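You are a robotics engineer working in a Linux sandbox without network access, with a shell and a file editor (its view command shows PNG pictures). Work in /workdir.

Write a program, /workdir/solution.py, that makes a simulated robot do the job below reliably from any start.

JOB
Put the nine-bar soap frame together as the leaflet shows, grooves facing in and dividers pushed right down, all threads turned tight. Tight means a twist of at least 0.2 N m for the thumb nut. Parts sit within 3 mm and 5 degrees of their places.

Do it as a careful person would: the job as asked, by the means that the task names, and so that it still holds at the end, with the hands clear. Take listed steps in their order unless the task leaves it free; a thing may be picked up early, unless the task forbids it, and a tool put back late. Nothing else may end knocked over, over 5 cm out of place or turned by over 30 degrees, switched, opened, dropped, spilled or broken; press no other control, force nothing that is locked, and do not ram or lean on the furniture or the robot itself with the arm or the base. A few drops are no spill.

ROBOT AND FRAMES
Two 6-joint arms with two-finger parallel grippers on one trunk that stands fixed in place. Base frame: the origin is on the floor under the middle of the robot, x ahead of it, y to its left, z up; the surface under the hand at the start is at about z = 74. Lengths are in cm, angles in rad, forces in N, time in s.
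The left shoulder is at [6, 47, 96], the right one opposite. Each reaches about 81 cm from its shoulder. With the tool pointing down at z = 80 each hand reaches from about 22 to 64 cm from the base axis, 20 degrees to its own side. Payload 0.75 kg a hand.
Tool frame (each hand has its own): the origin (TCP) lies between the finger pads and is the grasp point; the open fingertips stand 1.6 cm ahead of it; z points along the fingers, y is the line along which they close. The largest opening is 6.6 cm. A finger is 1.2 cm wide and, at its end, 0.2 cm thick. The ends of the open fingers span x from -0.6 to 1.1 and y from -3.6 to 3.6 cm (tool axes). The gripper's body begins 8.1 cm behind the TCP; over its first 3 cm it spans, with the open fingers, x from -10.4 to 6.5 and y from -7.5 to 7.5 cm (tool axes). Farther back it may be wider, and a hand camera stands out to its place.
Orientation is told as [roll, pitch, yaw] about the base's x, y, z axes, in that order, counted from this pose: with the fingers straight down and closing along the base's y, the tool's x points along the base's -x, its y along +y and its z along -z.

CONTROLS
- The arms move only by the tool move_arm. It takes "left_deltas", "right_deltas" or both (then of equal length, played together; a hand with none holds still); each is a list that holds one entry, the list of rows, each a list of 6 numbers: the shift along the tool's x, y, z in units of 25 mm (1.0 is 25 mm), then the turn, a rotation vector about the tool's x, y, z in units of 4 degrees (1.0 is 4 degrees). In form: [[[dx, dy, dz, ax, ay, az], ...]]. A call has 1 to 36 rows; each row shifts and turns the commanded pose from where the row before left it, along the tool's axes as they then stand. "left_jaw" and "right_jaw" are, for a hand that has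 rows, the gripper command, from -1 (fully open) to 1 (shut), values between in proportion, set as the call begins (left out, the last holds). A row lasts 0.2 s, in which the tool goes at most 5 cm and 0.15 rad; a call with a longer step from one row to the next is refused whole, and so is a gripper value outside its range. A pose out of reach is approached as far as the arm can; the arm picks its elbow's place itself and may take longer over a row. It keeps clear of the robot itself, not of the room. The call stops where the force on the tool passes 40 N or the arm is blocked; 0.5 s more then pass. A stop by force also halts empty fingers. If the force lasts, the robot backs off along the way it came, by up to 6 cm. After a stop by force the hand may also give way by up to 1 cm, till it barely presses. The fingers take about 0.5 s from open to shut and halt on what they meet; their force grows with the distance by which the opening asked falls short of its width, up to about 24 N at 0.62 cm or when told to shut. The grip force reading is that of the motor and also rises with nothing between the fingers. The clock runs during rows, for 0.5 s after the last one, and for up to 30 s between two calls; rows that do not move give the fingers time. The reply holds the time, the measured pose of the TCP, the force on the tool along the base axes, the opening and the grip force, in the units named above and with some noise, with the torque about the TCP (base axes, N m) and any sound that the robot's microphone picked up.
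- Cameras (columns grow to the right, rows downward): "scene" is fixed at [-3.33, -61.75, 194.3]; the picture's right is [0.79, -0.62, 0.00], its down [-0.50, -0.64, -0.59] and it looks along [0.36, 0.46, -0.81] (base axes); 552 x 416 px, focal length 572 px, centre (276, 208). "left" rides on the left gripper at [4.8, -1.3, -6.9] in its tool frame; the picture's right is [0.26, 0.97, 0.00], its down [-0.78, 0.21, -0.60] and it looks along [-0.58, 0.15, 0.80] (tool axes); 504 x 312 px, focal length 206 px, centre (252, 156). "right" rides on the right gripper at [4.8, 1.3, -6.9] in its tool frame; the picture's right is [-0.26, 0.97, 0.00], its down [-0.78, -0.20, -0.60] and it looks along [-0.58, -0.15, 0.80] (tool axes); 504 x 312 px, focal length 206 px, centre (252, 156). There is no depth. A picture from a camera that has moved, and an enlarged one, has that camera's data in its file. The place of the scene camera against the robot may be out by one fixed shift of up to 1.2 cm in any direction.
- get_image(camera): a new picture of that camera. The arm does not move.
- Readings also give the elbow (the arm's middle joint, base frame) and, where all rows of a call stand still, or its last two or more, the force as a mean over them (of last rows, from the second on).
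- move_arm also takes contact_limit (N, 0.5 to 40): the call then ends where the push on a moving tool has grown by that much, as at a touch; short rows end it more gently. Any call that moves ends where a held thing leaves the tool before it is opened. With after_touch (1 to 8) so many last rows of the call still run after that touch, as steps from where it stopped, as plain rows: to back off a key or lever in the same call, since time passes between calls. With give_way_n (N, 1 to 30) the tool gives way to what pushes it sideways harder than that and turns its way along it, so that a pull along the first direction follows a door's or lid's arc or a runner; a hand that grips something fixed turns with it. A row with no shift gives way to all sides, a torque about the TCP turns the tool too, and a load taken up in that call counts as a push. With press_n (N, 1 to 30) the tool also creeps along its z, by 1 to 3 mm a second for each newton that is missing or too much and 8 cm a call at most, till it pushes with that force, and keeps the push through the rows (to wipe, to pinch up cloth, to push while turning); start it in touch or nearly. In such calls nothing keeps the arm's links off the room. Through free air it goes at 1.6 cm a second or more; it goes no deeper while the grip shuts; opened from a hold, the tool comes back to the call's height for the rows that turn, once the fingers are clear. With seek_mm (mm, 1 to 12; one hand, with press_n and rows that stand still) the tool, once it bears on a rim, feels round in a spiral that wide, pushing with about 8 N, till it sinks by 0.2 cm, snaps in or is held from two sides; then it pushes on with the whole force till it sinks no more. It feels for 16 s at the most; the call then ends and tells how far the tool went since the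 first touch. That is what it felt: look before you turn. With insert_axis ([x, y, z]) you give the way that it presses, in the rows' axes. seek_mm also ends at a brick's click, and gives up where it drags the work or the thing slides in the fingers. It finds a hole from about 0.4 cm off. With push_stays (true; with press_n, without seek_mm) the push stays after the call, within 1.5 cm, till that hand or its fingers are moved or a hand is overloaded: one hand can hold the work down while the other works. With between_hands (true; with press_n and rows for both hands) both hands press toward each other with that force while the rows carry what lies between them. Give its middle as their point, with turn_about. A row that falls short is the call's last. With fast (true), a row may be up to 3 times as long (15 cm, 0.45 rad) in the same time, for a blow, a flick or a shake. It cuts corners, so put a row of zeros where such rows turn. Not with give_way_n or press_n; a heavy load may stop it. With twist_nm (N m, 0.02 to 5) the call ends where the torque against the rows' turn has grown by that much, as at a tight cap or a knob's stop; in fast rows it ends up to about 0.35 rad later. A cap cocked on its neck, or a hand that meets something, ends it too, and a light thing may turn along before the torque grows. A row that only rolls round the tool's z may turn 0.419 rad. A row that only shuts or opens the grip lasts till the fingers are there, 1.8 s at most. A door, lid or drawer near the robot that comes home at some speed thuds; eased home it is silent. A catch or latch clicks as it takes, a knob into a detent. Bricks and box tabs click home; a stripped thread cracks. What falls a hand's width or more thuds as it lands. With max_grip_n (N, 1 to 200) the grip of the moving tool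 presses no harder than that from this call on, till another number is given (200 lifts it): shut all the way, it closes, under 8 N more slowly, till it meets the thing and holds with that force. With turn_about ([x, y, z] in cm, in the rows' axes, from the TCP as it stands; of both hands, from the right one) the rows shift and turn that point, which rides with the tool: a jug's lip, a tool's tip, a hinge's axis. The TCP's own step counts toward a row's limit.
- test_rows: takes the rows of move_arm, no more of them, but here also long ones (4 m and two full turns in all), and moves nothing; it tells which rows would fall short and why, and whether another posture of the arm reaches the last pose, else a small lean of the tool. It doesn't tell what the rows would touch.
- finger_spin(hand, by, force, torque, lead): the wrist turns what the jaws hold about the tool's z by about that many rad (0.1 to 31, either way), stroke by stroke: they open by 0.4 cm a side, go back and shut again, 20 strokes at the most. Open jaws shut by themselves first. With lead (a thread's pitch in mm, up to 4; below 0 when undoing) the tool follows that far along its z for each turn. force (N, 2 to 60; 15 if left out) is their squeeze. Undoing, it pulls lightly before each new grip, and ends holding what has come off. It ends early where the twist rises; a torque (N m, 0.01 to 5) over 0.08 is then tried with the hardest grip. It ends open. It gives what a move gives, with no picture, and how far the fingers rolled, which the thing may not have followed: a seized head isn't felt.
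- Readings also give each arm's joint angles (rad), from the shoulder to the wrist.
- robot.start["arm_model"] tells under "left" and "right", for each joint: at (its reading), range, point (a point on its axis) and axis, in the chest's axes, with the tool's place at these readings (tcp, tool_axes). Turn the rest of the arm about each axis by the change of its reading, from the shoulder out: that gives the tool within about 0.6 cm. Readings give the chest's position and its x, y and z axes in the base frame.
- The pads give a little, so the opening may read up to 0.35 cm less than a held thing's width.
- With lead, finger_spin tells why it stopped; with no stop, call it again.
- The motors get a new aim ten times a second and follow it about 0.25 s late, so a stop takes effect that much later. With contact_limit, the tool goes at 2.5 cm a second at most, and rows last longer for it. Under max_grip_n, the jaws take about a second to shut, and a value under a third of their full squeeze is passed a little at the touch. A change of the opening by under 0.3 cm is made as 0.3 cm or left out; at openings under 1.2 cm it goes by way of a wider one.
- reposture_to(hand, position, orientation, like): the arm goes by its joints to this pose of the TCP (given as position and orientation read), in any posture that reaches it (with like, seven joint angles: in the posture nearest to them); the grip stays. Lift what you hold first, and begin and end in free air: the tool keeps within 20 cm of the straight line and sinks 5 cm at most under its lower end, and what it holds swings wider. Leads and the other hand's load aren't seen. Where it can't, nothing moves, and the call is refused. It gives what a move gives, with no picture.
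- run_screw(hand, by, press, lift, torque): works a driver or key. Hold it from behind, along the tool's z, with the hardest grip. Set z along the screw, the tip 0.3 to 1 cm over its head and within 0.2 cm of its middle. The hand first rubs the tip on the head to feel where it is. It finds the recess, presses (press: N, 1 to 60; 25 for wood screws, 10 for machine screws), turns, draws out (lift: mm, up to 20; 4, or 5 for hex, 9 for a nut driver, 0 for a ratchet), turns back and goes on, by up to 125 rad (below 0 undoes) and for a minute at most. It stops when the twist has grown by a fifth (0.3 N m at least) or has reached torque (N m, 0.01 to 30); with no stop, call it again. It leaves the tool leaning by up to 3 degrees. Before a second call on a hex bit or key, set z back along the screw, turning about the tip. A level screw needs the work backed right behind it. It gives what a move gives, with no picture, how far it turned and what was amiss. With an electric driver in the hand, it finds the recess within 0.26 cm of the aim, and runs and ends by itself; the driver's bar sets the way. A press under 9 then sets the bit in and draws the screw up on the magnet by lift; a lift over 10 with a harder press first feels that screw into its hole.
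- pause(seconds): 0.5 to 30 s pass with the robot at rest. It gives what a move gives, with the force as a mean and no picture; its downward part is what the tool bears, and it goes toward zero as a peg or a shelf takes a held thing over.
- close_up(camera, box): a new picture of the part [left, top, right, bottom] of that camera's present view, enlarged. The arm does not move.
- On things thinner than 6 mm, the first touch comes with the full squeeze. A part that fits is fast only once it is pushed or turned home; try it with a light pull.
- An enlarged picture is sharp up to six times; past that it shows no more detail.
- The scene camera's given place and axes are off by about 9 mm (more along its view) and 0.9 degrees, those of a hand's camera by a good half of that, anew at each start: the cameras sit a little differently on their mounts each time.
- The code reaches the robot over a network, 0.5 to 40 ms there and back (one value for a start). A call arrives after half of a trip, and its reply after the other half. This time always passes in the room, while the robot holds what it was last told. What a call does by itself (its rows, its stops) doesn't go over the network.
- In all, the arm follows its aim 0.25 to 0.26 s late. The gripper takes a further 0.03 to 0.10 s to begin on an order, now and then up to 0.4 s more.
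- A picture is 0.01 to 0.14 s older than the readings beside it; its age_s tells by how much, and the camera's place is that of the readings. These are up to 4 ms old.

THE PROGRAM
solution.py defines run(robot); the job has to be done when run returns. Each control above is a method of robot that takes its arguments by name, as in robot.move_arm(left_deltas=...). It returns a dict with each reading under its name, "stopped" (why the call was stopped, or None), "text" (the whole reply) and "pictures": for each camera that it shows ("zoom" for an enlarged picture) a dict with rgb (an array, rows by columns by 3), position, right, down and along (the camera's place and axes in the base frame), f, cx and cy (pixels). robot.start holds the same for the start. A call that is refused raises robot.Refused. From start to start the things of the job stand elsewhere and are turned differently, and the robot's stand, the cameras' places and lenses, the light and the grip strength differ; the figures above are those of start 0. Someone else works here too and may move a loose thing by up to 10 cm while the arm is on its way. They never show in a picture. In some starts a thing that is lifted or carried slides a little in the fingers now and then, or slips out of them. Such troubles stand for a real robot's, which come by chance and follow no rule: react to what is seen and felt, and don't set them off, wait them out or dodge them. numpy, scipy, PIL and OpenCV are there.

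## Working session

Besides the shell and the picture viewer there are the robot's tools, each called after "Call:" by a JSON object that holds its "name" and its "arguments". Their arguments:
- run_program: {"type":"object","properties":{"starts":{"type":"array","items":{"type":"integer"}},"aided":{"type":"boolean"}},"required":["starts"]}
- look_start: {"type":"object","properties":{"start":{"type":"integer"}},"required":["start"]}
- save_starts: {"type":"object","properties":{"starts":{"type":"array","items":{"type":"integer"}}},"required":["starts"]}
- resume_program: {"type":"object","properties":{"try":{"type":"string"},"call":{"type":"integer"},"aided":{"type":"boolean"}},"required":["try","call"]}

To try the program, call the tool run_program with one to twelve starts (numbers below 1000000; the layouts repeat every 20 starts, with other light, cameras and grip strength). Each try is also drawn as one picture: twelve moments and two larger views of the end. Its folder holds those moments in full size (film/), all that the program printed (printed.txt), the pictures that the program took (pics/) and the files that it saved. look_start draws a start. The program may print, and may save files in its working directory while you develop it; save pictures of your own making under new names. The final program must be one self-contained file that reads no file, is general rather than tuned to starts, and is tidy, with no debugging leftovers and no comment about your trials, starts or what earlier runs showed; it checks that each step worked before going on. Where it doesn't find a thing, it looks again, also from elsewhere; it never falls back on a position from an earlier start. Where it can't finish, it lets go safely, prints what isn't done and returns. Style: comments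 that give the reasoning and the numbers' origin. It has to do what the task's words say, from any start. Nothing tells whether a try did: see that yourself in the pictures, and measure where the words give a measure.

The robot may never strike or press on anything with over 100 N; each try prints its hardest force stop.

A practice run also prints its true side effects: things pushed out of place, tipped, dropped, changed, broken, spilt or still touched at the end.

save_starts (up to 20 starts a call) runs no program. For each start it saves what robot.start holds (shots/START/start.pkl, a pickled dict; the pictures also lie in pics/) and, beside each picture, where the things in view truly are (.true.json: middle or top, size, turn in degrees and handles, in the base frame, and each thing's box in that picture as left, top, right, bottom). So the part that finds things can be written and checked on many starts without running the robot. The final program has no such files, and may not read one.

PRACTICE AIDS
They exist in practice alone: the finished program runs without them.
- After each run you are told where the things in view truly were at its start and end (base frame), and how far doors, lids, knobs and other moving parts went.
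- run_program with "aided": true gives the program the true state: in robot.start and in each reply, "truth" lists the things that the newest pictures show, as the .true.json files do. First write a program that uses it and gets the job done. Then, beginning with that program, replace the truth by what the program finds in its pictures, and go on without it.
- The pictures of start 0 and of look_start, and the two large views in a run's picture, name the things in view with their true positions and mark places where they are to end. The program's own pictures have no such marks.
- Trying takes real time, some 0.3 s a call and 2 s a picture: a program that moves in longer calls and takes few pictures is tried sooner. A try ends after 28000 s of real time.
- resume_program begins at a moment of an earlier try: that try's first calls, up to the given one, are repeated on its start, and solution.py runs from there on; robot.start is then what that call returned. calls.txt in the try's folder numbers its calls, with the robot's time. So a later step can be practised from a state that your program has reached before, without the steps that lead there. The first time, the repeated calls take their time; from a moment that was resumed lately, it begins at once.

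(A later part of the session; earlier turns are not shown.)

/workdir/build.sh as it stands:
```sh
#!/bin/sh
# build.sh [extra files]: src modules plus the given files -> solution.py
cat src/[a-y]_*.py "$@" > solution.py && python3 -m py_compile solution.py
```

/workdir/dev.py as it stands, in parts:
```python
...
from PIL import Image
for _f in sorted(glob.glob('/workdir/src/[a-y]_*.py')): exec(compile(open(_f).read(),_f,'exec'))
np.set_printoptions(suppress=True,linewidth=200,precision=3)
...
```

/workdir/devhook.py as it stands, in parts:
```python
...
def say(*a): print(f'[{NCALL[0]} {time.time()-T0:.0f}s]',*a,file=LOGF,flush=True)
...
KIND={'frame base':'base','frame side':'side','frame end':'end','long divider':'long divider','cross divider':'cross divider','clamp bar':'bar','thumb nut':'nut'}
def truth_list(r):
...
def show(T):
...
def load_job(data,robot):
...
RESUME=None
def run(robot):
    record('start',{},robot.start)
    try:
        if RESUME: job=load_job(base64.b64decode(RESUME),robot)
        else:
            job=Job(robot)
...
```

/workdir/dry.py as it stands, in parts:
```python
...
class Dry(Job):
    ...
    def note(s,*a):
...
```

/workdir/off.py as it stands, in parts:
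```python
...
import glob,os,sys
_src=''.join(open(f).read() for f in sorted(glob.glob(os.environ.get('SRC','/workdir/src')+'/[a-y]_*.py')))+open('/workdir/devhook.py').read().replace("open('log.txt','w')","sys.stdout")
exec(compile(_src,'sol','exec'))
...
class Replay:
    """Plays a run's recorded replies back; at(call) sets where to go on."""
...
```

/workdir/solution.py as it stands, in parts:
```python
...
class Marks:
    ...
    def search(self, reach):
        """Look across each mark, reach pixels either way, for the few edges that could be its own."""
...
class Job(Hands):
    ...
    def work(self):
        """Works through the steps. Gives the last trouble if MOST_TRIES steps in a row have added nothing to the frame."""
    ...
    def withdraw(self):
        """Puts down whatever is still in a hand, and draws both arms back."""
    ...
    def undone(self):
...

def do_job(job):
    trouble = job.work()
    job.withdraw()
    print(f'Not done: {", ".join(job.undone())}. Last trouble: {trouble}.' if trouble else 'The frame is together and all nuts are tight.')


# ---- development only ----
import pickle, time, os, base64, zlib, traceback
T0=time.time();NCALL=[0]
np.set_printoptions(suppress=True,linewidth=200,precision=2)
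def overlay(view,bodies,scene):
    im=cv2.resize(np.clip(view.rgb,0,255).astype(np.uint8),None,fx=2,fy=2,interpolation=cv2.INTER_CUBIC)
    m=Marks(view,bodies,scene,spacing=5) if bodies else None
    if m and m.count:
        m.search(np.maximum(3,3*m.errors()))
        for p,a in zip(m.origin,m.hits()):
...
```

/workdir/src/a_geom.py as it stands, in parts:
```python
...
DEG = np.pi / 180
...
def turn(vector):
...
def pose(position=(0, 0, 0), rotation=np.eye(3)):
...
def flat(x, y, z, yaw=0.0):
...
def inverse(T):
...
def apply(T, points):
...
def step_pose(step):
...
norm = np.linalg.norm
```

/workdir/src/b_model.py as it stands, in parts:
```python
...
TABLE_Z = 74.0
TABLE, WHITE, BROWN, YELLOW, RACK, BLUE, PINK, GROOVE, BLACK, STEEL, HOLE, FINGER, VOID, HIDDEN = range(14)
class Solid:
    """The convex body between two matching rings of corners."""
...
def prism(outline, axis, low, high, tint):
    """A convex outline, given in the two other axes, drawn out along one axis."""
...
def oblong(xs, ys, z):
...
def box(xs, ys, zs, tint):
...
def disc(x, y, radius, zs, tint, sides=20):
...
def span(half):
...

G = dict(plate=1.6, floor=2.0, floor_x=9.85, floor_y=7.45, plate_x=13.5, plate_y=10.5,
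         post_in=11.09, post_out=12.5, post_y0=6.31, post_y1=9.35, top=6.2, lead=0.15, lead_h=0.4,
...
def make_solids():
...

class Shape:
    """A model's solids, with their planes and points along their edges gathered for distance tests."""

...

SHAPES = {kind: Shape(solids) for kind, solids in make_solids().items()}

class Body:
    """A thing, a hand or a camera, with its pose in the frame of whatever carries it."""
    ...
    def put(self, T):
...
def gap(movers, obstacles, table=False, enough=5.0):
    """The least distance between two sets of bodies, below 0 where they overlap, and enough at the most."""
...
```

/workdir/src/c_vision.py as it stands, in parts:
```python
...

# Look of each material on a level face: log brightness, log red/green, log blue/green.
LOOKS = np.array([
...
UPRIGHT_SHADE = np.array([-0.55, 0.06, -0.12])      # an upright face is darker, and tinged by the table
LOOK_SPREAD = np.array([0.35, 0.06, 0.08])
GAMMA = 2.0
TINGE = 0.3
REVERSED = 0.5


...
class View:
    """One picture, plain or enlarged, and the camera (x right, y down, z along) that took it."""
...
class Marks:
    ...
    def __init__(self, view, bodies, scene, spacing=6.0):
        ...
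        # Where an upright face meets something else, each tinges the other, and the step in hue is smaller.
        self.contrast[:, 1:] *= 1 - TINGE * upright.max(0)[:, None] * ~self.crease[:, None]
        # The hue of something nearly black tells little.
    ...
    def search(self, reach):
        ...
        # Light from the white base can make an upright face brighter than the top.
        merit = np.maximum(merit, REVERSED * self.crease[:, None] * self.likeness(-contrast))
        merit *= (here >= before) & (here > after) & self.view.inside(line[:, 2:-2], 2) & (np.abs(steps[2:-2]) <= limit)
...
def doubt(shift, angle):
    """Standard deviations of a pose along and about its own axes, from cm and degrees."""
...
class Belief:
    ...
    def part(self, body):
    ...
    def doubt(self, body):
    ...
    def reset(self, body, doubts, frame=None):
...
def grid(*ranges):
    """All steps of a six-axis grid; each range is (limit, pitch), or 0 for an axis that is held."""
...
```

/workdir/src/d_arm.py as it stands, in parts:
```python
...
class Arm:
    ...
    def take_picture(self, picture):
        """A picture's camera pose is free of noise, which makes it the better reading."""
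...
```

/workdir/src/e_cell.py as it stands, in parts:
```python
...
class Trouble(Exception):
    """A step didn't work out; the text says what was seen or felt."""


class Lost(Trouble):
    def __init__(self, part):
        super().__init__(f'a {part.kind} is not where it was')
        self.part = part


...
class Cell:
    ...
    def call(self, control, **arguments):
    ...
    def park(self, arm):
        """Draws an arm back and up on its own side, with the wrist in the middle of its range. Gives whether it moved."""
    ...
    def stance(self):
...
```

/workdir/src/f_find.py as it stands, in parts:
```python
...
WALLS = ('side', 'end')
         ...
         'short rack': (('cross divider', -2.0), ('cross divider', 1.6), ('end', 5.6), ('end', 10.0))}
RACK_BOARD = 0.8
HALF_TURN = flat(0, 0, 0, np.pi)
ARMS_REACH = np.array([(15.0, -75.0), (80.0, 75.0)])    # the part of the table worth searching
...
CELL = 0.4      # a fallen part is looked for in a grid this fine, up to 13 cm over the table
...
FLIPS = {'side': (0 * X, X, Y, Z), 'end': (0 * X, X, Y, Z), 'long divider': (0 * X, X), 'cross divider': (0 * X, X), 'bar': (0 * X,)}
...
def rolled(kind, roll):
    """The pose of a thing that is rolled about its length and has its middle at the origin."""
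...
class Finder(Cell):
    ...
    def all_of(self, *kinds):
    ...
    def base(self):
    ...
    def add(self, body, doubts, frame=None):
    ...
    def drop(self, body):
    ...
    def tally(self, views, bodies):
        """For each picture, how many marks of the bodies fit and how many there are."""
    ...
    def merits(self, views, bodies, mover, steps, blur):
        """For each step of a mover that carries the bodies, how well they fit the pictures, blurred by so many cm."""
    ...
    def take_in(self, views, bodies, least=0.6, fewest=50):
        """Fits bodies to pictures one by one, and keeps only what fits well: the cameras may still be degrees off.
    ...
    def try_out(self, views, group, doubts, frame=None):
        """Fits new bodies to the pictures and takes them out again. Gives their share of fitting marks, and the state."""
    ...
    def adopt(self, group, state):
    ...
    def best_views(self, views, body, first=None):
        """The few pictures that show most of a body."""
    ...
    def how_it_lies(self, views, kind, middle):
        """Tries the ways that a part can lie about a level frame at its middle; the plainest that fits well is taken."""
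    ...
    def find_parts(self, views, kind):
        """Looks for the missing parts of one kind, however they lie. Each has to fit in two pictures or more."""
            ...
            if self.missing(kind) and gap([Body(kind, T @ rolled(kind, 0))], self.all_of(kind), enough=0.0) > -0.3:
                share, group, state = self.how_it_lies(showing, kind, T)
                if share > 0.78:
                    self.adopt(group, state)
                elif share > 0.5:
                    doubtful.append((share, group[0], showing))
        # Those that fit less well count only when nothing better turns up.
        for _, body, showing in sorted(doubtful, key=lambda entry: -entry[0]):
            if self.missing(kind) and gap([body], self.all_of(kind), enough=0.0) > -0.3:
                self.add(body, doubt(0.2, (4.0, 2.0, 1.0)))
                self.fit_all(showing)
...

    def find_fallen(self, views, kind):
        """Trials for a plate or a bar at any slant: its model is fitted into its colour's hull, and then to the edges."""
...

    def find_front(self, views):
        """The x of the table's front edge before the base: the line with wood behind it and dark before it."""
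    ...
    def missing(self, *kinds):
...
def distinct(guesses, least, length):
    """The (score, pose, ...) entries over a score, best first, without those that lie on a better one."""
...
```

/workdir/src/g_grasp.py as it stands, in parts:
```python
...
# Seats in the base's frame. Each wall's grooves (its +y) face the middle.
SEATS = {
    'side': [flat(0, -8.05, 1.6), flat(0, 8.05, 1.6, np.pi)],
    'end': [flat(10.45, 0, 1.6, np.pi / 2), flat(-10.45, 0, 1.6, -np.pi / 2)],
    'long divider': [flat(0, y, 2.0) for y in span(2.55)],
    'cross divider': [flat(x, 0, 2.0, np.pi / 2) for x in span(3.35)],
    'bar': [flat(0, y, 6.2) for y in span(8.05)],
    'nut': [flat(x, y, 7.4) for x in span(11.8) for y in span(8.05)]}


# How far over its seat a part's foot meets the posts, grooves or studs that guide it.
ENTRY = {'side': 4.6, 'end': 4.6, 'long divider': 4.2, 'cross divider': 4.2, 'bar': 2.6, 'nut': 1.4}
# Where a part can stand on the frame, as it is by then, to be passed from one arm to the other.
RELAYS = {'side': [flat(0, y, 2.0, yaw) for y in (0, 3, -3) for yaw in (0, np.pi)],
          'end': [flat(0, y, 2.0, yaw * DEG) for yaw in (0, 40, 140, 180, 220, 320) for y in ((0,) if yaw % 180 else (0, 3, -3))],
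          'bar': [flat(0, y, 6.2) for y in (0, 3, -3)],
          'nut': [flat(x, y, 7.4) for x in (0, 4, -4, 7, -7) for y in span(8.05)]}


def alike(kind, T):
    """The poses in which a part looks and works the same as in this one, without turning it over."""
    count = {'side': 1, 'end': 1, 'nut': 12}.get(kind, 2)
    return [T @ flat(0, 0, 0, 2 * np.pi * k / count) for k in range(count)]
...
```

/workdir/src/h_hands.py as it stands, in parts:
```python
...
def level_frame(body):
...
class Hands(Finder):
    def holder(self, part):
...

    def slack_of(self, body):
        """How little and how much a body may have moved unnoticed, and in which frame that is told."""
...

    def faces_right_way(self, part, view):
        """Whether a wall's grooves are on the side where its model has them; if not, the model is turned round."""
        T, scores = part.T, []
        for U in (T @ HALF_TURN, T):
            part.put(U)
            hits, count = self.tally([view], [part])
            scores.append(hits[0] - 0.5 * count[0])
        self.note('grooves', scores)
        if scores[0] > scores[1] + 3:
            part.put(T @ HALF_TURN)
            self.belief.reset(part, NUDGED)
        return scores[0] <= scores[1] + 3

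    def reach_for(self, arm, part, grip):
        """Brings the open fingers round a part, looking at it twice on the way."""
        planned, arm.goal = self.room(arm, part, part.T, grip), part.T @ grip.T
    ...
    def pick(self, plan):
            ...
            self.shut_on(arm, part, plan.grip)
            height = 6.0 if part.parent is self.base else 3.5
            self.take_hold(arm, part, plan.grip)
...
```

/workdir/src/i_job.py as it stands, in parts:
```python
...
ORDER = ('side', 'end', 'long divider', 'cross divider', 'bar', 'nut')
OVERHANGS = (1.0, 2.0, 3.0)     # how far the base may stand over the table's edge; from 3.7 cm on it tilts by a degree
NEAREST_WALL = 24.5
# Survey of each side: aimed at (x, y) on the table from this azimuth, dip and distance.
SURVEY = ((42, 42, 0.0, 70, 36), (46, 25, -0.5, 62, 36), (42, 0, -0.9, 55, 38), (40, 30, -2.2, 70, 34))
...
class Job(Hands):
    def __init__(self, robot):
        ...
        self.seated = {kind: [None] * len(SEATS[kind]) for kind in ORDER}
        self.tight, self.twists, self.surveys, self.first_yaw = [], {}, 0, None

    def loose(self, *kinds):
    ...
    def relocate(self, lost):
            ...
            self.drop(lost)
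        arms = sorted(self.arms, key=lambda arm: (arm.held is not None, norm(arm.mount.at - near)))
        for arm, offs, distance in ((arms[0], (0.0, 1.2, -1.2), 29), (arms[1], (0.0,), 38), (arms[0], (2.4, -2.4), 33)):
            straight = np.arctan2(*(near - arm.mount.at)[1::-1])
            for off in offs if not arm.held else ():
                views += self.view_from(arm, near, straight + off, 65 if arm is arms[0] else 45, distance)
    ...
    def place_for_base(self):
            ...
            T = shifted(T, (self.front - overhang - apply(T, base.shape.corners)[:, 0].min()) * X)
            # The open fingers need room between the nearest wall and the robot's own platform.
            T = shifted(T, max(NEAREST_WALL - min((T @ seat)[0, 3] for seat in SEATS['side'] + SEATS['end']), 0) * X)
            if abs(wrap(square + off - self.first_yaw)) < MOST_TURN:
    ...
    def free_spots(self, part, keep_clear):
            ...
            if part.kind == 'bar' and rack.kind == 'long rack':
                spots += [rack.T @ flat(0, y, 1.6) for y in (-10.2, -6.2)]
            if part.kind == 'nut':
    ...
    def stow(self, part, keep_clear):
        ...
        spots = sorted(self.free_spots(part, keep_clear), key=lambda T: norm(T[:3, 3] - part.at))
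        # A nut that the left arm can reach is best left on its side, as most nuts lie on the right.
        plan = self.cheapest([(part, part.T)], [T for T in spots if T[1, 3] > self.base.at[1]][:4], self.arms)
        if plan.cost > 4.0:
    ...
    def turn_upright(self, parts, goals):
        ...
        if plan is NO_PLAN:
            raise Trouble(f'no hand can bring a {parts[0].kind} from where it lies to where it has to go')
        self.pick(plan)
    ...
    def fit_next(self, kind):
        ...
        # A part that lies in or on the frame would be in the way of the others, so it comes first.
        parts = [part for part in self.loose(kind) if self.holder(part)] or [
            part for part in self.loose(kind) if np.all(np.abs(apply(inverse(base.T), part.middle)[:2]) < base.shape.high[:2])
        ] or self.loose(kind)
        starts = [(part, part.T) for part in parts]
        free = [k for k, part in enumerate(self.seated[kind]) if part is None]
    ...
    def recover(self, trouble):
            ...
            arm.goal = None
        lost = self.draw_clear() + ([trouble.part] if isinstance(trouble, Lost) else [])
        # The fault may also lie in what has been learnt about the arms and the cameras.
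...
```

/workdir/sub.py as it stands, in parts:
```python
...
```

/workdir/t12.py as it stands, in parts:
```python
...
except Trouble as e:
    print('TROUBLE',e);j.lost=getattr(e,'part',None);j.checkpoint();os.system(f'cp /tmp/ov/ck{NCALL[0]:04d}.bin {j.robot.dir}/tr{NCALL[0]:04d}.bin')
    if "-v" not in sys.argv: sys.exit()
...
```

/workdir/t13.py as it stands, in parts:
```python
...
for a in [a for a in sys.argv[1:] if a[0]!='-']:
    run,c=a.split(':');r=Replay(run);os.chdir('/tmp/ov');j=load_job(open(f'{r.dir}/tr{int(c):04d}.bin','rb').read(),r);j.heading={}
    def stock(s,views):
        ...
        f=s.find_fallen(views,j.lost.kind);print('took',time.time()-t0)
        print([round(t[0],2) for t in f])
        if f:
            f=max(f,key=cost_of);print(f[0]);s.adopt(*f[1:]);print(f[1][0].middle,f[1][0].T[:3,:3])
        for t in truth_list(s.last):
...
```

```bash
cd /workdir && cat > /tmp/p.py <<'E'
from sub import *
swap('f',"    def find_fallen(self","    def find_front",'''    def poses_in_hull(self, views, kind):
        """The few poses of a part's middle, at any slant, in which it best fills the hull of its colour."""
        shape, rng, low = SHAPES[kind], np.random.default_rng(0), np.r_[ARMS_REACH[0], TABLE_Z + 0.15]
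        hull = np.pad(self.hull(views, kind, low), 1, constant_values=-1)
        points = grid((0.47, 0.094), (0.3, 0.6), (0.42, 0.28), 0, 0, 0)[:, :3] * shape.size

        def fill(middles, axes):
            cells = (middles[:, None] + points @ axes.as_matrix().transpose(0, 2, 1) - low) / CELL + 1
            return map_coordinates(hull, np.moveaxis(cells, -1, 0), order=1, mode='nearest').mean(1)

        likely = np.argwhere(hull > 0.6 * max(hull.max(), 0.1))
        if not len(likely):
            return []
        # Many poses at random; then the better ones are shaken, less and less, and keep what fills the hull better.
        middles = low + CELL * (rng.choice(likely, 60000) - 1)
        axes = Rotation.from_euler('ZYX', np.c_[rng.uniform(0, np.pi, (60000, 2)), rng.normal(0, 0.25, 60000)][:, (0, 2, 1)])
        for count, shake in zip((1500, 500, 200, 100, 50, 50), 1.2 * 0.65 ** np.arange(6)):
            scores = fill(middles, axes)
            best = np.argsort(-scores)[:count]
            middles, axes, scores = middles[best], axes[best], scores[best]
            for _ in range(12):
                steps = shake * rng.normal(size=(count, 6)) * (1.5, 0.5, 0.5, 0.4, 1.2 / shape.size[0], 1.2 / shape.size[0])
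                moved, turned = middles + axes.apply(steps[:, :3]), axes * Rotation.from_rotvec(steps[:, 3:])
                better = (new := fill(moved, turned)) > scores
                middles[better], axes[better], scores[better] = moved[better], turned[better], new[better]
        found = [(score, pose(middle, R)) for score, middle, R in zip(scores, middles, axes.as_matrix())]
        return [T for _, T in distinct(found, 0.1, 0)[:3]]

    def find_fallen(self, views, kind):
        """Trials of a plate or a bar that lies at any slant, as (share, body, pictures that show it)."""
        trials, steps = [], grid((1.5, 0.5), (0.6, 0.3), (2.4, 0.4), 0, (3 * DEG, 1.5 * DEG), 0)
        for T in self.poses_in_hull(views, kind):
            if self.verbose: print('  hull', kind, show(T))
            carrier = Body('carrier', T)
            body = Body(kind, rolled(kind, 0), carrier)
            showing = self.best_views(views, body)
            T = T @ step_pose(steps[self.merits(showing, [body], carrier, steps, 0.25).argmax()])
            for doubts in (doubt((0.5, 0.3, 0.3), (10, 2, 2)), doubt(0.15, (3, 0.5, 0.5))):
                flipped = []
                for flip in FLIPS[kind]:
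                    body = Body(kind, T @ pose(rotation=turn(np.pi * flip)) @ rolled(kind, 0))
                    share = self.try_out(showing, [body], [doubts], T)[0]
                    # A wall's top and foot differ only by chamfers; but a fall seldom swaps its ends or stands it on its head.
                    likely = self.heading.get(kind, 0 * X) @ body.T[:3, 0] * (kind in WALLS) + body.T[2, 2]
                    flipped.append((share + 0.03 * likely, share, body))
                _, share, body = max(flipped, key=cost_of)
                T = body.T @ pose(body.shape.middle)
            trials.append((share, body, showing))
        return trials

''')
sub('f',"""                share, group, state = self.how_it_lies(showing, kind, T)
                if share > 0.78:
                    self.adopt(group, state)
                elif share > 0.5:
                    doubtful.append((share, group[0], showing))
        # Those that fit less well count only when nothing better turns up.
        for _, body, showing in sorted(doubtful, key=lambda entry: -entry[0]):
            if self.missing(kind) and gap([body], self.all_of(kind), enough=0.0) > -0.3:
""","""                share, group, state = self.how_it_lies(showing, kind, T if T[:3, 0] @ self.heading.get(kind, 0 * X) >= 0 else T @ HALF_TURN)
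                if share > 0.78:
                    self.adopt(group, state)
                else:
                    doubtful.append((share, group[0], showing))
        if self.missing(kind) and kind in FLIPS:
            doubtful += self.find_fallen(views, kind)
        # Those that fit less well count only when nothing better turns up.
        for share, body, showing in sorted(doubtful, key=lambda entry: -entry[0]):
            if share > 0.5 and self.missing(kind) and gap([body], self.all_of(kind), enough=0.0) > -0.3:
""")
sub('e','''    """A step didn't work out; the text says what was seen or felt."""


class Lost(Trouble):
    def __init__(self, part):
        super().__init__(f'a {part.kind} is not where it was')
        self.part = part
''','''    """A step didn't work out. The text says what was seen or felt; the parts, if any, have to be found anew."""

    def __init__(self, text, *parts):
        super().__init__(text)
        self.parts = list(parts)


class Lost(Trouble):
    def __init__(self, part):
        super().__init__(f'a {part.kind} is not where it was', part)
''')
sub('i',"lost = self.draw_clear() + ([trouble.part] if isinstance(trouble, Lost) else [])","lost = self.draw_clear() + trouble.parts")
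sub('i',"from where it lies to where it has to go')","from where it lies to where it has to go', *parts)")
sub('i',"""        arms = sorted(self.arms, key=lambda arm: (arm.held is not None, norm(arm.mount.at - near)))
""","""        arms = sorted(self.arms, key=lambda arm: (arm.held is not None, norm(arm.mount.at - near)))
        self.park(arms[1])
        self.searches += 1
""")
sub('i',"            straight = np.arctan2(*(near - arm.mount.at)[1::-1])\n            for off in offs if","            straight = np.arctan2(*(near - arm.mount.at)[1::-1]) + 0.4 * np.sin(2 * self.searches)\n            for off in offs if")
sub('i',"self.tight, self.twists, self.surveys, self.first_yaw = [], {}, 0, None","self.tight, self.twists, self.first_yaw = [], {}, None\n        self.surveys, self.searches = 0, 0")
sub('i',"""        parts = [part for part in self.loose(kind) if self.holder(part)] or [
            part for part in self.loose(kind) if np.all(np.abs(apply(inverse(base.T), part.middle)[:2]) < base.shape.high[:2])
        ] or self.loose(kind)
""","""        parts = self.loose(kind)
        parts = list(filter(self.holder, parts)) or list(filter(self.over_base, parts)) or parts
""")
sub('h',"height = 6.0 if part.parent is self.base else 3.5","height = 6.0 if self.over_base(part) else 3.5")
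sub('h',"    def slack_of(self, body):","""    def over_base(self, part):
        return np.all(np.abs(apply(inverse(self.base.T), part.middle)[:2]) < self.base.shape.high[:2])

    def slack_of(self, body):""")
swap('h',"    def faces_right_way","    def reach_for",'''    def faces_right_way(self, part, view):
        """Whether a wall's grooves are on the side where its model has them; if not, the model is turned round."""
        T, scores = part.T, []
        other = T @ pose(part.shape.middle, turn(np.pi * (Z if abs(T[2, 2]) > 0.7 else X))) @ pose(-part.shape.middle)
        for U in (other, T):
            part.put(U)
            hits, count = self.tally([view], [part])
            scores.append(hits[0] - 0.5 * count[0])
        self.note('grooves', scores)
        if scores[0] > scores[1] + 3:
            part.put(other)
            self.belief.reset(part, NUDGED, level_frame(part))
        return scores[0] <= scores[1] + 3

''')
sub('t13.py',"""        print([round(t[0],2) for t in f])
        if f:
            f=max(f,key=cost_of);print(f[0]);s.adopt(*f[1:]);print(f[1][0].middle,f[1][0].T[:3,:3])""","""        for t in f: print(round(t[0],2),t[1].middle,t[1].T[:3,:3].T.ravel())
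        if f: s.add(max(f,key=cost_of)[1],doubt(.01,.01))""")
sub('t13.py',"j.heading={}","j.heading={};j.searches=0")
sub('t12.py',"j.lost=getattr(e,'part',None)","j.lost=getattr(e,'part',None) or (getattr(e,'parts',[]) or [None])[0]")
E
python3 - < /tmp/p.py
cat > /tmp/q.py <<'E'
import sys,os
sys.path.insert(0,'/workdir')
from off import *
import off
# use recorded views straight after the trouble, whatever the moves were
for a in ['030_start102:144:0','030_start111:128:0','030_start117:99:116']:
    run,c,last=a.split(':');r=Replay(run);os.chdir('/tmp/ov');j=load_job(open(f'{r.dir}/tr{int(c):04d}.bin','rb').read(),r);j.heading={};j.searches=0
    cams={v:k for k,v in j.cameras.items()};views=[];j.drop(j.lost)
    while True:
        e=r.log[NCALL[0]+1]
        if e[1] in('get_image','close_up'):
            p=j.call(e[1],**e[2])['pictures'];p=list(p.values())[0];cam=cams[e[2]['camera']]
            for arm in j.arms:
                if arm.camera is cam: arm.take_picture(p)
            views.append(View(p,cam,j.stance()))
            if e[1]=='close_up' and NCALL[0]>=int(last): break
        else: j.call(e[1])
    j.take_in(views,j.things);t0=time.time()
    j.find_parts(views,'side');print(run,len(views),time.time()-t0)
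    for b in j.all_of('side'): print(b.middle,b.T[:3,:3].T.ravel())
    for t in truth_list(j.last):
        if KIND.get(t['name'])=='side': print(t['centre'],t['yaw'],t['tilt'])
E
export OPENBLAS_NUM_THREADS=1; python3 - < /tmp/q.py
```

```text
030_start102 4 36.16736912727356
[29.65 -2.08 77.91] [ 0. -1. -0.  1.  0.  0. -0. -0.  1.]
[46.07 -2.26 80.47] [ 0.01  0.98 -0.18 -1.    0.01 -0.01 -0.01  0.18  0.98]
[46.5, -2.4, 80.3] -91.0 10
[30.4, -2.2, 77.9] 89.0 0
030_start111 4 32.02624201774597
[29.97 -3.13 77.91] [-0.01 -1.   -0.    1.   -0.01 -0.01  0.01 -0.    1.  ]
[46.42 -3.64 80.52] [ 0.03  0.98 -0.18 -1.    0.03 -0.01 -0.01  0.18  0.98]
[46.4, -3.3, 80.4] -91.0 10
[30.2, -2.9, 77.9] 89.0 0
030_start117 6 48.750776290893555
[54.95 31.96 77.13] [ 0.01  1.   -0.   -1.    0.01 -0.01 -0.01  0.    1.  ]
[31.32 -2.55 80.48] [-0.02 -0.99  0.16  1.   -0.02  0.   -0.    0.16  0.99]
[54.8, 31.9, 77.1] -91.0 0
[31.2, -2.5, 80.4] 89.0 9
```

```bash
cd /workdir && export OPENBLAS_NUM_THREADS=1; (python3 dry.py 0 12 > o1.txt 2>&1 &) ; python3 dry.py 9 16 > o2.txt 2>&1; sleep 20; cat o1.txt o2.txt
```

```text
0 done 18 moves 351 70s [38.8  2.3] -180 over 3.0 sL0.1 sL3.6 eR0.2 eR4.0 lL0.1 lL0.4 cR0.4 cR1.4 bL0.1 bL3.4 nR0.0 nR1.1 nR1.2 nR6.6> nL0.3
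12 done 18 moves 380 86s [37.8 -2.6] -90 over 1.0 sL0.1 sL2.4 eR0.1 eR4.7> eL0.6 lL0.4 lL0.8 cR0.1 cR0.4 bL0.1 bR0.8 nR0.0 nL0.0 nR0.0 nR4.0> nL0.0
    HIT -0.1 reach_for pick
    handover left 1.4 [1.56 0.97 0.6 ] [  -8.61 -123.13  123.13] [-1.87  0.    1.92] [  0. 172.   0.] [36.   -7.58 95.58] [45.  0.  0.]
9 done 18 moves 369 80s [44.66 -3.7 ] 175 over 3.0 sL0.5 sL9.1> sR0.5 eR0.1 eR4.1 lL1.8 lL5.7 cR0.1 cR1.0 bL0.4 bL7.4> bR1.7 nR0.0 nR0.6 nR1.1 nR8.4> nL4.4
16 done 18 moves 368 66s [37.8 -2.9] -90 over 1.0 sL0.1 sL2.6 eR0.1 eR4.8> eL0.6 lL0.4 lL1.0 cR0.1 cR0.3 bL0.1 bL2.7 nR0.0 nL0.0 nR0.0 nR4.1> nL0.0
```

```bash
cd /workdir && cp -r src old/src_0900 && cat > /tmp/p.py <<'E'
from sub import *
swap('b',"G = dict(plate","class Shape:",'''# The outer sizes are the parts' own; grooves, slots and chamfers were measured in enlarged pictures.
# Every fit has about 0.6 mm of play a side, and a chamfer that catches another 1.5 mm.
PLATE_TOP, FLOOR_TOP, POST_TOP, BAR_TOP = 1.6, 2.0, 6.2, 7.4    # over the base's foot
STUD_X, STUD_Y = 11.8, 8.05     # from the base's middle; the sides and the bars run from stud to stud
END_X, CROSS_X, LONG_Y = 10.45, 3.35, 2.55      # and here stand the ends and the dividers
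SLOT = 0.21     # half the width of a groove or a slot
RACK_BOARD, BAR_RAIL = 0.8, 1.6     # heights of a rack's board, and of the rails that the bars lie on


def base_solids():
    """A plate with a raised floor. At each corner, a post guides an end, and a wing on the post guides a side."""
    solids = [box(span(13.5), span(10.5), (0, PLATE_TOP), WHITE), box(span(9.85), span(7.45), (PLATE_TOP, FLOOR_TOP), WHITE)]

    def guide(inner, outer):
        return np.array([(inner, PLATE_TOP), (outer, PLATE_TOP), (outer, POST_TOP), (inner + 0.15, POST_TOP), (inner, POST_TOP - 0.4)])

    for sx, sy in itertools.product((1, -1), repeat=2):
        solids += [prism(guide(11.09, 12.5) * (sx, 1), 1, sy * 6.31, sy * 9.35, BROWN),
                   prism(guide(8.67, 9.35) * (sy, 1), 0, sx * 8.7, sx * 11.09, BROWN),
                   disc(sx * STUD_X, sy * STUD_Y, 0.3, (POST_TOP, 8.75), STEEL)]
    return solids


def wall_solids(length, groove_at):
    """A side or an end: a back plate and three panels with the grooves between them, facing +y."""
    half, top, a, b = length / 2, 4.6, groove_at - SLOT, groove_at + SLOT
    back = [(0.12 - half, 0), (half - 0.12, 0), (half, 0.25), (half, top), (-half, top), (-half, 0.25)]
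    middle = [(-a, 0), (a, 0), (a, top - 0.3), (a - 0.16, top), (0.16 - a, top), (-a, top - 0.3)]
    outer = np.array([(b, 0), (half - 0.12, 0), (half, 0.25), (half, top), (b + 0.16, top), (b, top - 0.3)])
    panels = [prism(panel, 1, 0.15, 0.55, YELLOW) for panel in (middle, outer, outer * (-1, 1))]
    grooves = [box((k * a, k * b), (0.15, 0.548), (0.002, top - 0.3), GROOVE) for k in (1, -1)]
    return [prism(back, 1, -0.55, 0.15, YELLOW)] + panels + grooves


def divider_solids(length, slot_at, slots_up, tint):
    """A strip and three tabs, with the slots between the tabs."""
    half, top, mid, a, b = length / 2, 4.2, 2.05, slot_at - SLOT, slot_at + SLOT
    if slots_up:
        strip = [(0.19 - half, 0), (half - 0.19, 0), (half, 0.3), (half, mid), (-half, mid), (-half, 0.3)]
        middle = [(-a, mid), (a, mid), (a, top - 0.28), (a - 0.17, top), (0.17 - a, top), (-a, top - 0.28)]
        outer = np.array([(b, mid), (half, mid), (half, top), (b + 0.17, top), (b, top - 0.28)])
    else:
        strip = [(-half, mid), (half, mid), (half, top), (-half, top)]
        middle = [(-a, mid), (a, mid), (a, 0.28), (a - 0.17, 0), (0.17 - a, 0), (-a, 0.28)]
        outer = np.array([(b, mid), (half, mid), (half, 0.3), (half - 0.19, 0), (b + 0.17, 0), (b, 0.28)])
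    return [prism(part, 1, -0.15, 0.15, tint) for part in (strip, middle, outer, outer * (-1, 1))]


def rack_solids(length, rail_at, for_bars):
    """A board with two slotted rails. The rails only count as what hides things and is in the way."""
    rails = [(-3.55, 10.5, 2.2)] + [(-11.8, -4.45, BAR_RAIL)] * for_bars
    return [box(span(length / 2), span(12.5), (0, RACK_BOARD), RACK)] + [
        box((x - 0.58, x + 0.58), (near, far), (RACK_BOARD, top), HIDDEN) for near, far, top in rails for x in span(rail_at)]


def finger_solids(side):
    """Four tapering pieces, from the tip back, as the hands' cameras show them. The inner faces form a narrow V."""
    rings = [oblong(xs, side * np.array(ys), z) for xs, ys, z in (
        ((-0.11, 0.88), (-0.013, 0.158), 1.52), ((-1.09, 1.41), (0.258, 1.42), -1.23), ((-2.05, 2.0), (0.45, 2.25), -3.45),
        ((-2.65, 2.85), (0.55, 2.45), -4.75), ((-2.65, 3.05), (0.55, 2.45), -7.7))]
    return [Solid(a, b, tint) for a, b, tint in zip(rings, rings[1:], (FINGER, HIDDEN, HIDDEN, HIDDEN))]


SOLIDS = {
    'base': base_solids(),
    'side': wall_solids(22.0, CROSS_X),
    'end': wall_solids(14.9, LONG_Y),
    'long divider': divider_solids(20.5, CROSS_X, True, BLUE),
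    'cross divider': divider_solids(15.7, LONG_Y, False, PINK),
    'bar': [box(span(13.0), span(1.0), (0, 1.2), BROWN)] + [disc(x, 0, 0.4, (-0.002, 1.202), HOLE, 12) for x in span(STUD_X)],
    'nut': [disc(0, 0, 1.35, (0.57, 1.6), BLACK, 12), disc(0, 0, 0.6, (0, 0.57), YELLOW, 12),
            disc(0, 0, 0.33, (-0.002, 1.602), HOLE, 12)],
    'long rack': rack_solids(27.0, 7.0, True),
    'short rack': rack_solids(20.0, 5.2, False),
    'finger+': finger_solids(1),
    'finger-': finger_solids(-1),
    # The gripper's body as the task gives it, and the wrist behind it. What follows are generous envelopes.
    'hand': [box((-10.4, 6.5), span(7.5), (-11.1, -8.1), HIDDEN), box((-10.4, 6.5), span(4.5), (-15.0, -11.1), HIDDEN),
             box(span(3.5), span(4.0), (-23.0, -15.0), HIDDEN)],
    'link': [box(span(4.0), span(5.0), (-4.0, 34.0), HIDDEN)],
    'turret': [disc(0, 0, 8.0, (-12.0, 4.0), HIDDEN, 8)],
    'platform': [box((-10, 18.2), span(61), (70, 84), VOID)],
    'leaflet': [box((0, 30), span(25), (0, 30), HIDDEN)],
    'room': [box((-60, 0), (side * 62, side * 100), (0, 130), HIDDEN) for side in (1, -1)],
    'floor': [box((-150, 0), span(150), (-1, 0.001), VOID)]}


''')
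sub('b',"make_solids().items()","SOLIDS.items()")
sub('f',"RACK_BOARD = 0.8\n","")
swap('g',"SEATS = {","\n\n# How far over",'''SEATS = {
    'side': [flat(0, -STUD_Y, PLATE_TOP), flat(0, STUD_Y, PLATE_TOP, np.pi)],
    'end': [flat(END_X, 0, PLATE_TOP, np.pi / 2), flat(-END_X, 0, PLATE_TOP, -np.pi / 2)],
    'long divider': [flat(0, y, FLOOR_TOP) for y in span(LONG_Y)],
    'cross divider': [flat(x, 0, FLOOR_TOP, np.pi / 2) for x in span(CROSS_X)],
    'bar': [flat(0, y, POST_TOP) for y in span(STUD_Y)],
    'nut': [flat(x, y, BAR_TOP) for x in span(STUD_X) for y in span(STUD_Y)]}''')
swap('g',"\n\n# How far over","def alike",'''
# How far over its seat a part's foot meets the posts, grooves or studs that guide it.
ENTRY = {'side': 4.6, 'end': 4.6, 'long divider': 4.2, 'cross divider': 4.2, 'bar': 2.6, 'nut': 1.4}
# Where a part can stand on the frame, as it is by then, to be passed from one arm to the other.
RELAYS = {
    'side': [flat(0, y, FLOOR_TOP, yaw) for y in (0, 3, -3) for yaw in (0, np.pi)],
    'end': [flat(0, y, FLOOR_TOP, yaw * DEG) for yaw in (0, 40, 140, 180, 220, 320) for y in ((0,) if yaw % 180 else (0, 3, -3))],
    'bar': [flat(0, y, POST_TOP) for y in (0, 3, -3)],
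    'nut': [flat(x, y, BAR_TOP) for x in (0, 4, -4, 7, -7) for y in span(STUD_Y)]}


''')
sub('i',"rack.T @ flat(0, y, 1.6)","rack.T @ flat(0, y, BAR_RAIL)")
sub('c',"""LOOK_SPREAD = np.array([0.35, 0.06, 0.08])
GAMMA = 2.0
TINGE = 0.3
REVERSED = 0.5
""","""LOOK_SPREAD = np.array([0.35, 0.06, 0.08])          # how much a look varies with the light
GAMMA = 2.0     # of the cameras, near enough
""")
sub('c',"1 - TINGE * upright","1 - 0.3 * upright")
sub('c',"REVERSED * self.crease","0.5 * self.crease")
sub('c',"# Look of each material on a level face: log","# Look of each material on a level face, as the cameras show it: log")
sub('i',"NEAREST_WALL = 24.5\n","NEAREST_WALL = 24.5     # the open fingers need this room between a wall and the robot's own platform\n")
sub('i',"            # The open fingers need room between the nearest wall and the robot's own platform.\n","")
sub('i',"# how far the base may stand over the table's edge; from 3.7 cm on it tilts by a degree","# how far the base may stand over the table's edge and still lie level")
sub('i',"        # A nut that the left arm can reach is best left on its side, as most nuts lie on the right.\n","        # The nuts' place is by the right rack; one that waits on the left gives the left arm something within reach.\n")
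E
python3 - < /tmp/p.py
cat > /tmp/q.py <<'E'
import os,sys,pickle
sys.path.insert(0,'/workdir')
from off import *
pickle.dump(({k:[(s.corners,s.tint) for s in v.solids] for k,v in SHAPES.items()},SEATS,RELAYS),open(os.environ['OUT'],'wb'))
E
OUT=/tmp/a.pkl python3 - < /tmp/q.py; SRC=/workdir/old/src_0900 OUT=/tmp/b.pkl python3 - < /tmp/q.py
python3 - <<'E'
import pickle,numpy as np
a,b=(pickle.load(open(f,'rb')) for f in('/tmp/a.pkl','/tmp/b.pkl'))
print(a[0].keys()==b[0].keys())
for k in a[0]: print(k,len(a[0][k])==len(b[0][k]),max(np.abs(x[0]-y[0]).max()+abs(x[1]-y[1]) for x,y in zip(a[0][k],b[0][k])))
for i in (1,2): print(max(np.abs(np.array(a[i][k])-np.array(b[i][k])).max() for k in a[i]))
E
```

```text
True
base True 0.0
side True 0.0
end True 0.0
long divider True 0.0
cross divider True 0.0
bar True 0.0
nut True 0.0
long rack True 0.0
short rack True 0.0
finger+ True 0.0
finger- True 0.0
hand True 0.0
link True 0.0
turret True 0.0
platform True 0.0
leaflet True 0.0
room True 0.0
floor True 0.0
0.0
0.0
```

```bash
cd /workdir && cat > /tmp/p.py <<'E'
from sub import *
swap('i',"def do_job(job):",None,'''def do_job(job):
    try:
        trouble = job.work()
    except Exception as error:      # whatever went wrong, the hands still have to let go and draw back
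        trouble = error
    job.withdraw()
    if trouble:
        print(f'Not done: {", ".join(job.undone())}. Last trouble: {trouble}.')
    else:
        print('The frame is together and all nuts are tight.')


def run(robot):
    do_job(Job(robot))
''')
s=open('/workdir/src/a_geom.py').read()
open('/workdir/src/a_geom.py','w').write('''"""Puts the nine-bar soap frame together: sides, ends, long and cross dividers, clamp bars, thumb nuts.

The fits have less than a millimetre of play, while the arms' readings are off by degrees. So the program keeps
a model of every part, arm and camera, and fits the models' edges to each picture with one Kalman filter.
That finds the parts and calibrates the arms at the same time; while one hand works, the other one watches.
The base is first slid to the front of the table, where the hands can point straight down at its seats.
"""
'''+s)
sub('devhook.py',"def run(robot):","_work=Job.work\ndef work(self):\n    try: return _work(self)\n    except Exception:\n        say(traceback.format_exc()[-1200:]);raise\nJob.work=work\ndef run(robot):")
E
python3 - < /tmp/p.py
cat > final.py <<'E'
# src without the development lines -> solution.py
import glob,re,py_compile,sys
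s=''.join(open(f).read() for f in sorted(glob.glob('/workdir/src/[a-y]_*.py')))
s=''.join(l for l in s.splitlines(True) if not re.search(r'self\.note\(|self\.verbose|self\.checkpoint\(',l))
s=s.replace("def do_job(job):\n","def run(robot):\n    job = Job(robot)\n").replace("\n\ndef run(robot):\n    do_job(Job(robot))\n","")
assert not re.search(r'truth|\bshow\(|verbose|do_job',s)
out=sys.argv[1] if sys.argv[1:] else '/workdir/solution.py'
open(out,'w').write(s);py_compile.compile(out,doraise=True)
print(len(s.splitlines()),'lines; longest',max(map(len,s.splitlines())))
E
python3 final.py /tmp/final_try.py; python3 -c "import pyflakes" ; tail -20 /tmp/final_try.py; ./build.sh devhook.py; rm -rf old/src_0900; cp -r src old/src_031; export OPENBLAS_NUM_THREADS=1; (python3 t5.py -a > o1.txt 2>&1; python3 t5.py -b > o2.txt 2>&1) > /dev/null 2>&1 &
```

```text
2627 lines; longest 143
                for arm in self.arms:
                    self.park(arm)
                return

    def undone(self):
        return [f'{parts.count(None)} {kind}(s) not in place' for kind, parts in self.seated.items() if None in parts] + [
            f'{STOCK["nut"] - len(self.tight)} nut(s) not tight'] * (len(self.tight) < STOCK['nut'])


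def run(robot):
    job = Job(robot)
    try:
        trouble = job.work()
    except Exception as error:      # whatever went wrong, the hands still have to let go and draw back
        trouble = error
    job.withdraw()
    if trouble:
        print(f'Not done: {", ".join(job.undone())}. Last trouble: {trouble}.')
    else:
        print('The frame is together and all nuts are tight.')
Traceback (most recent call last):
  File "<string>", line 1, in <module>
    import pyflakes
ModuleNotFoundError: No module named 'pyflakes'
```

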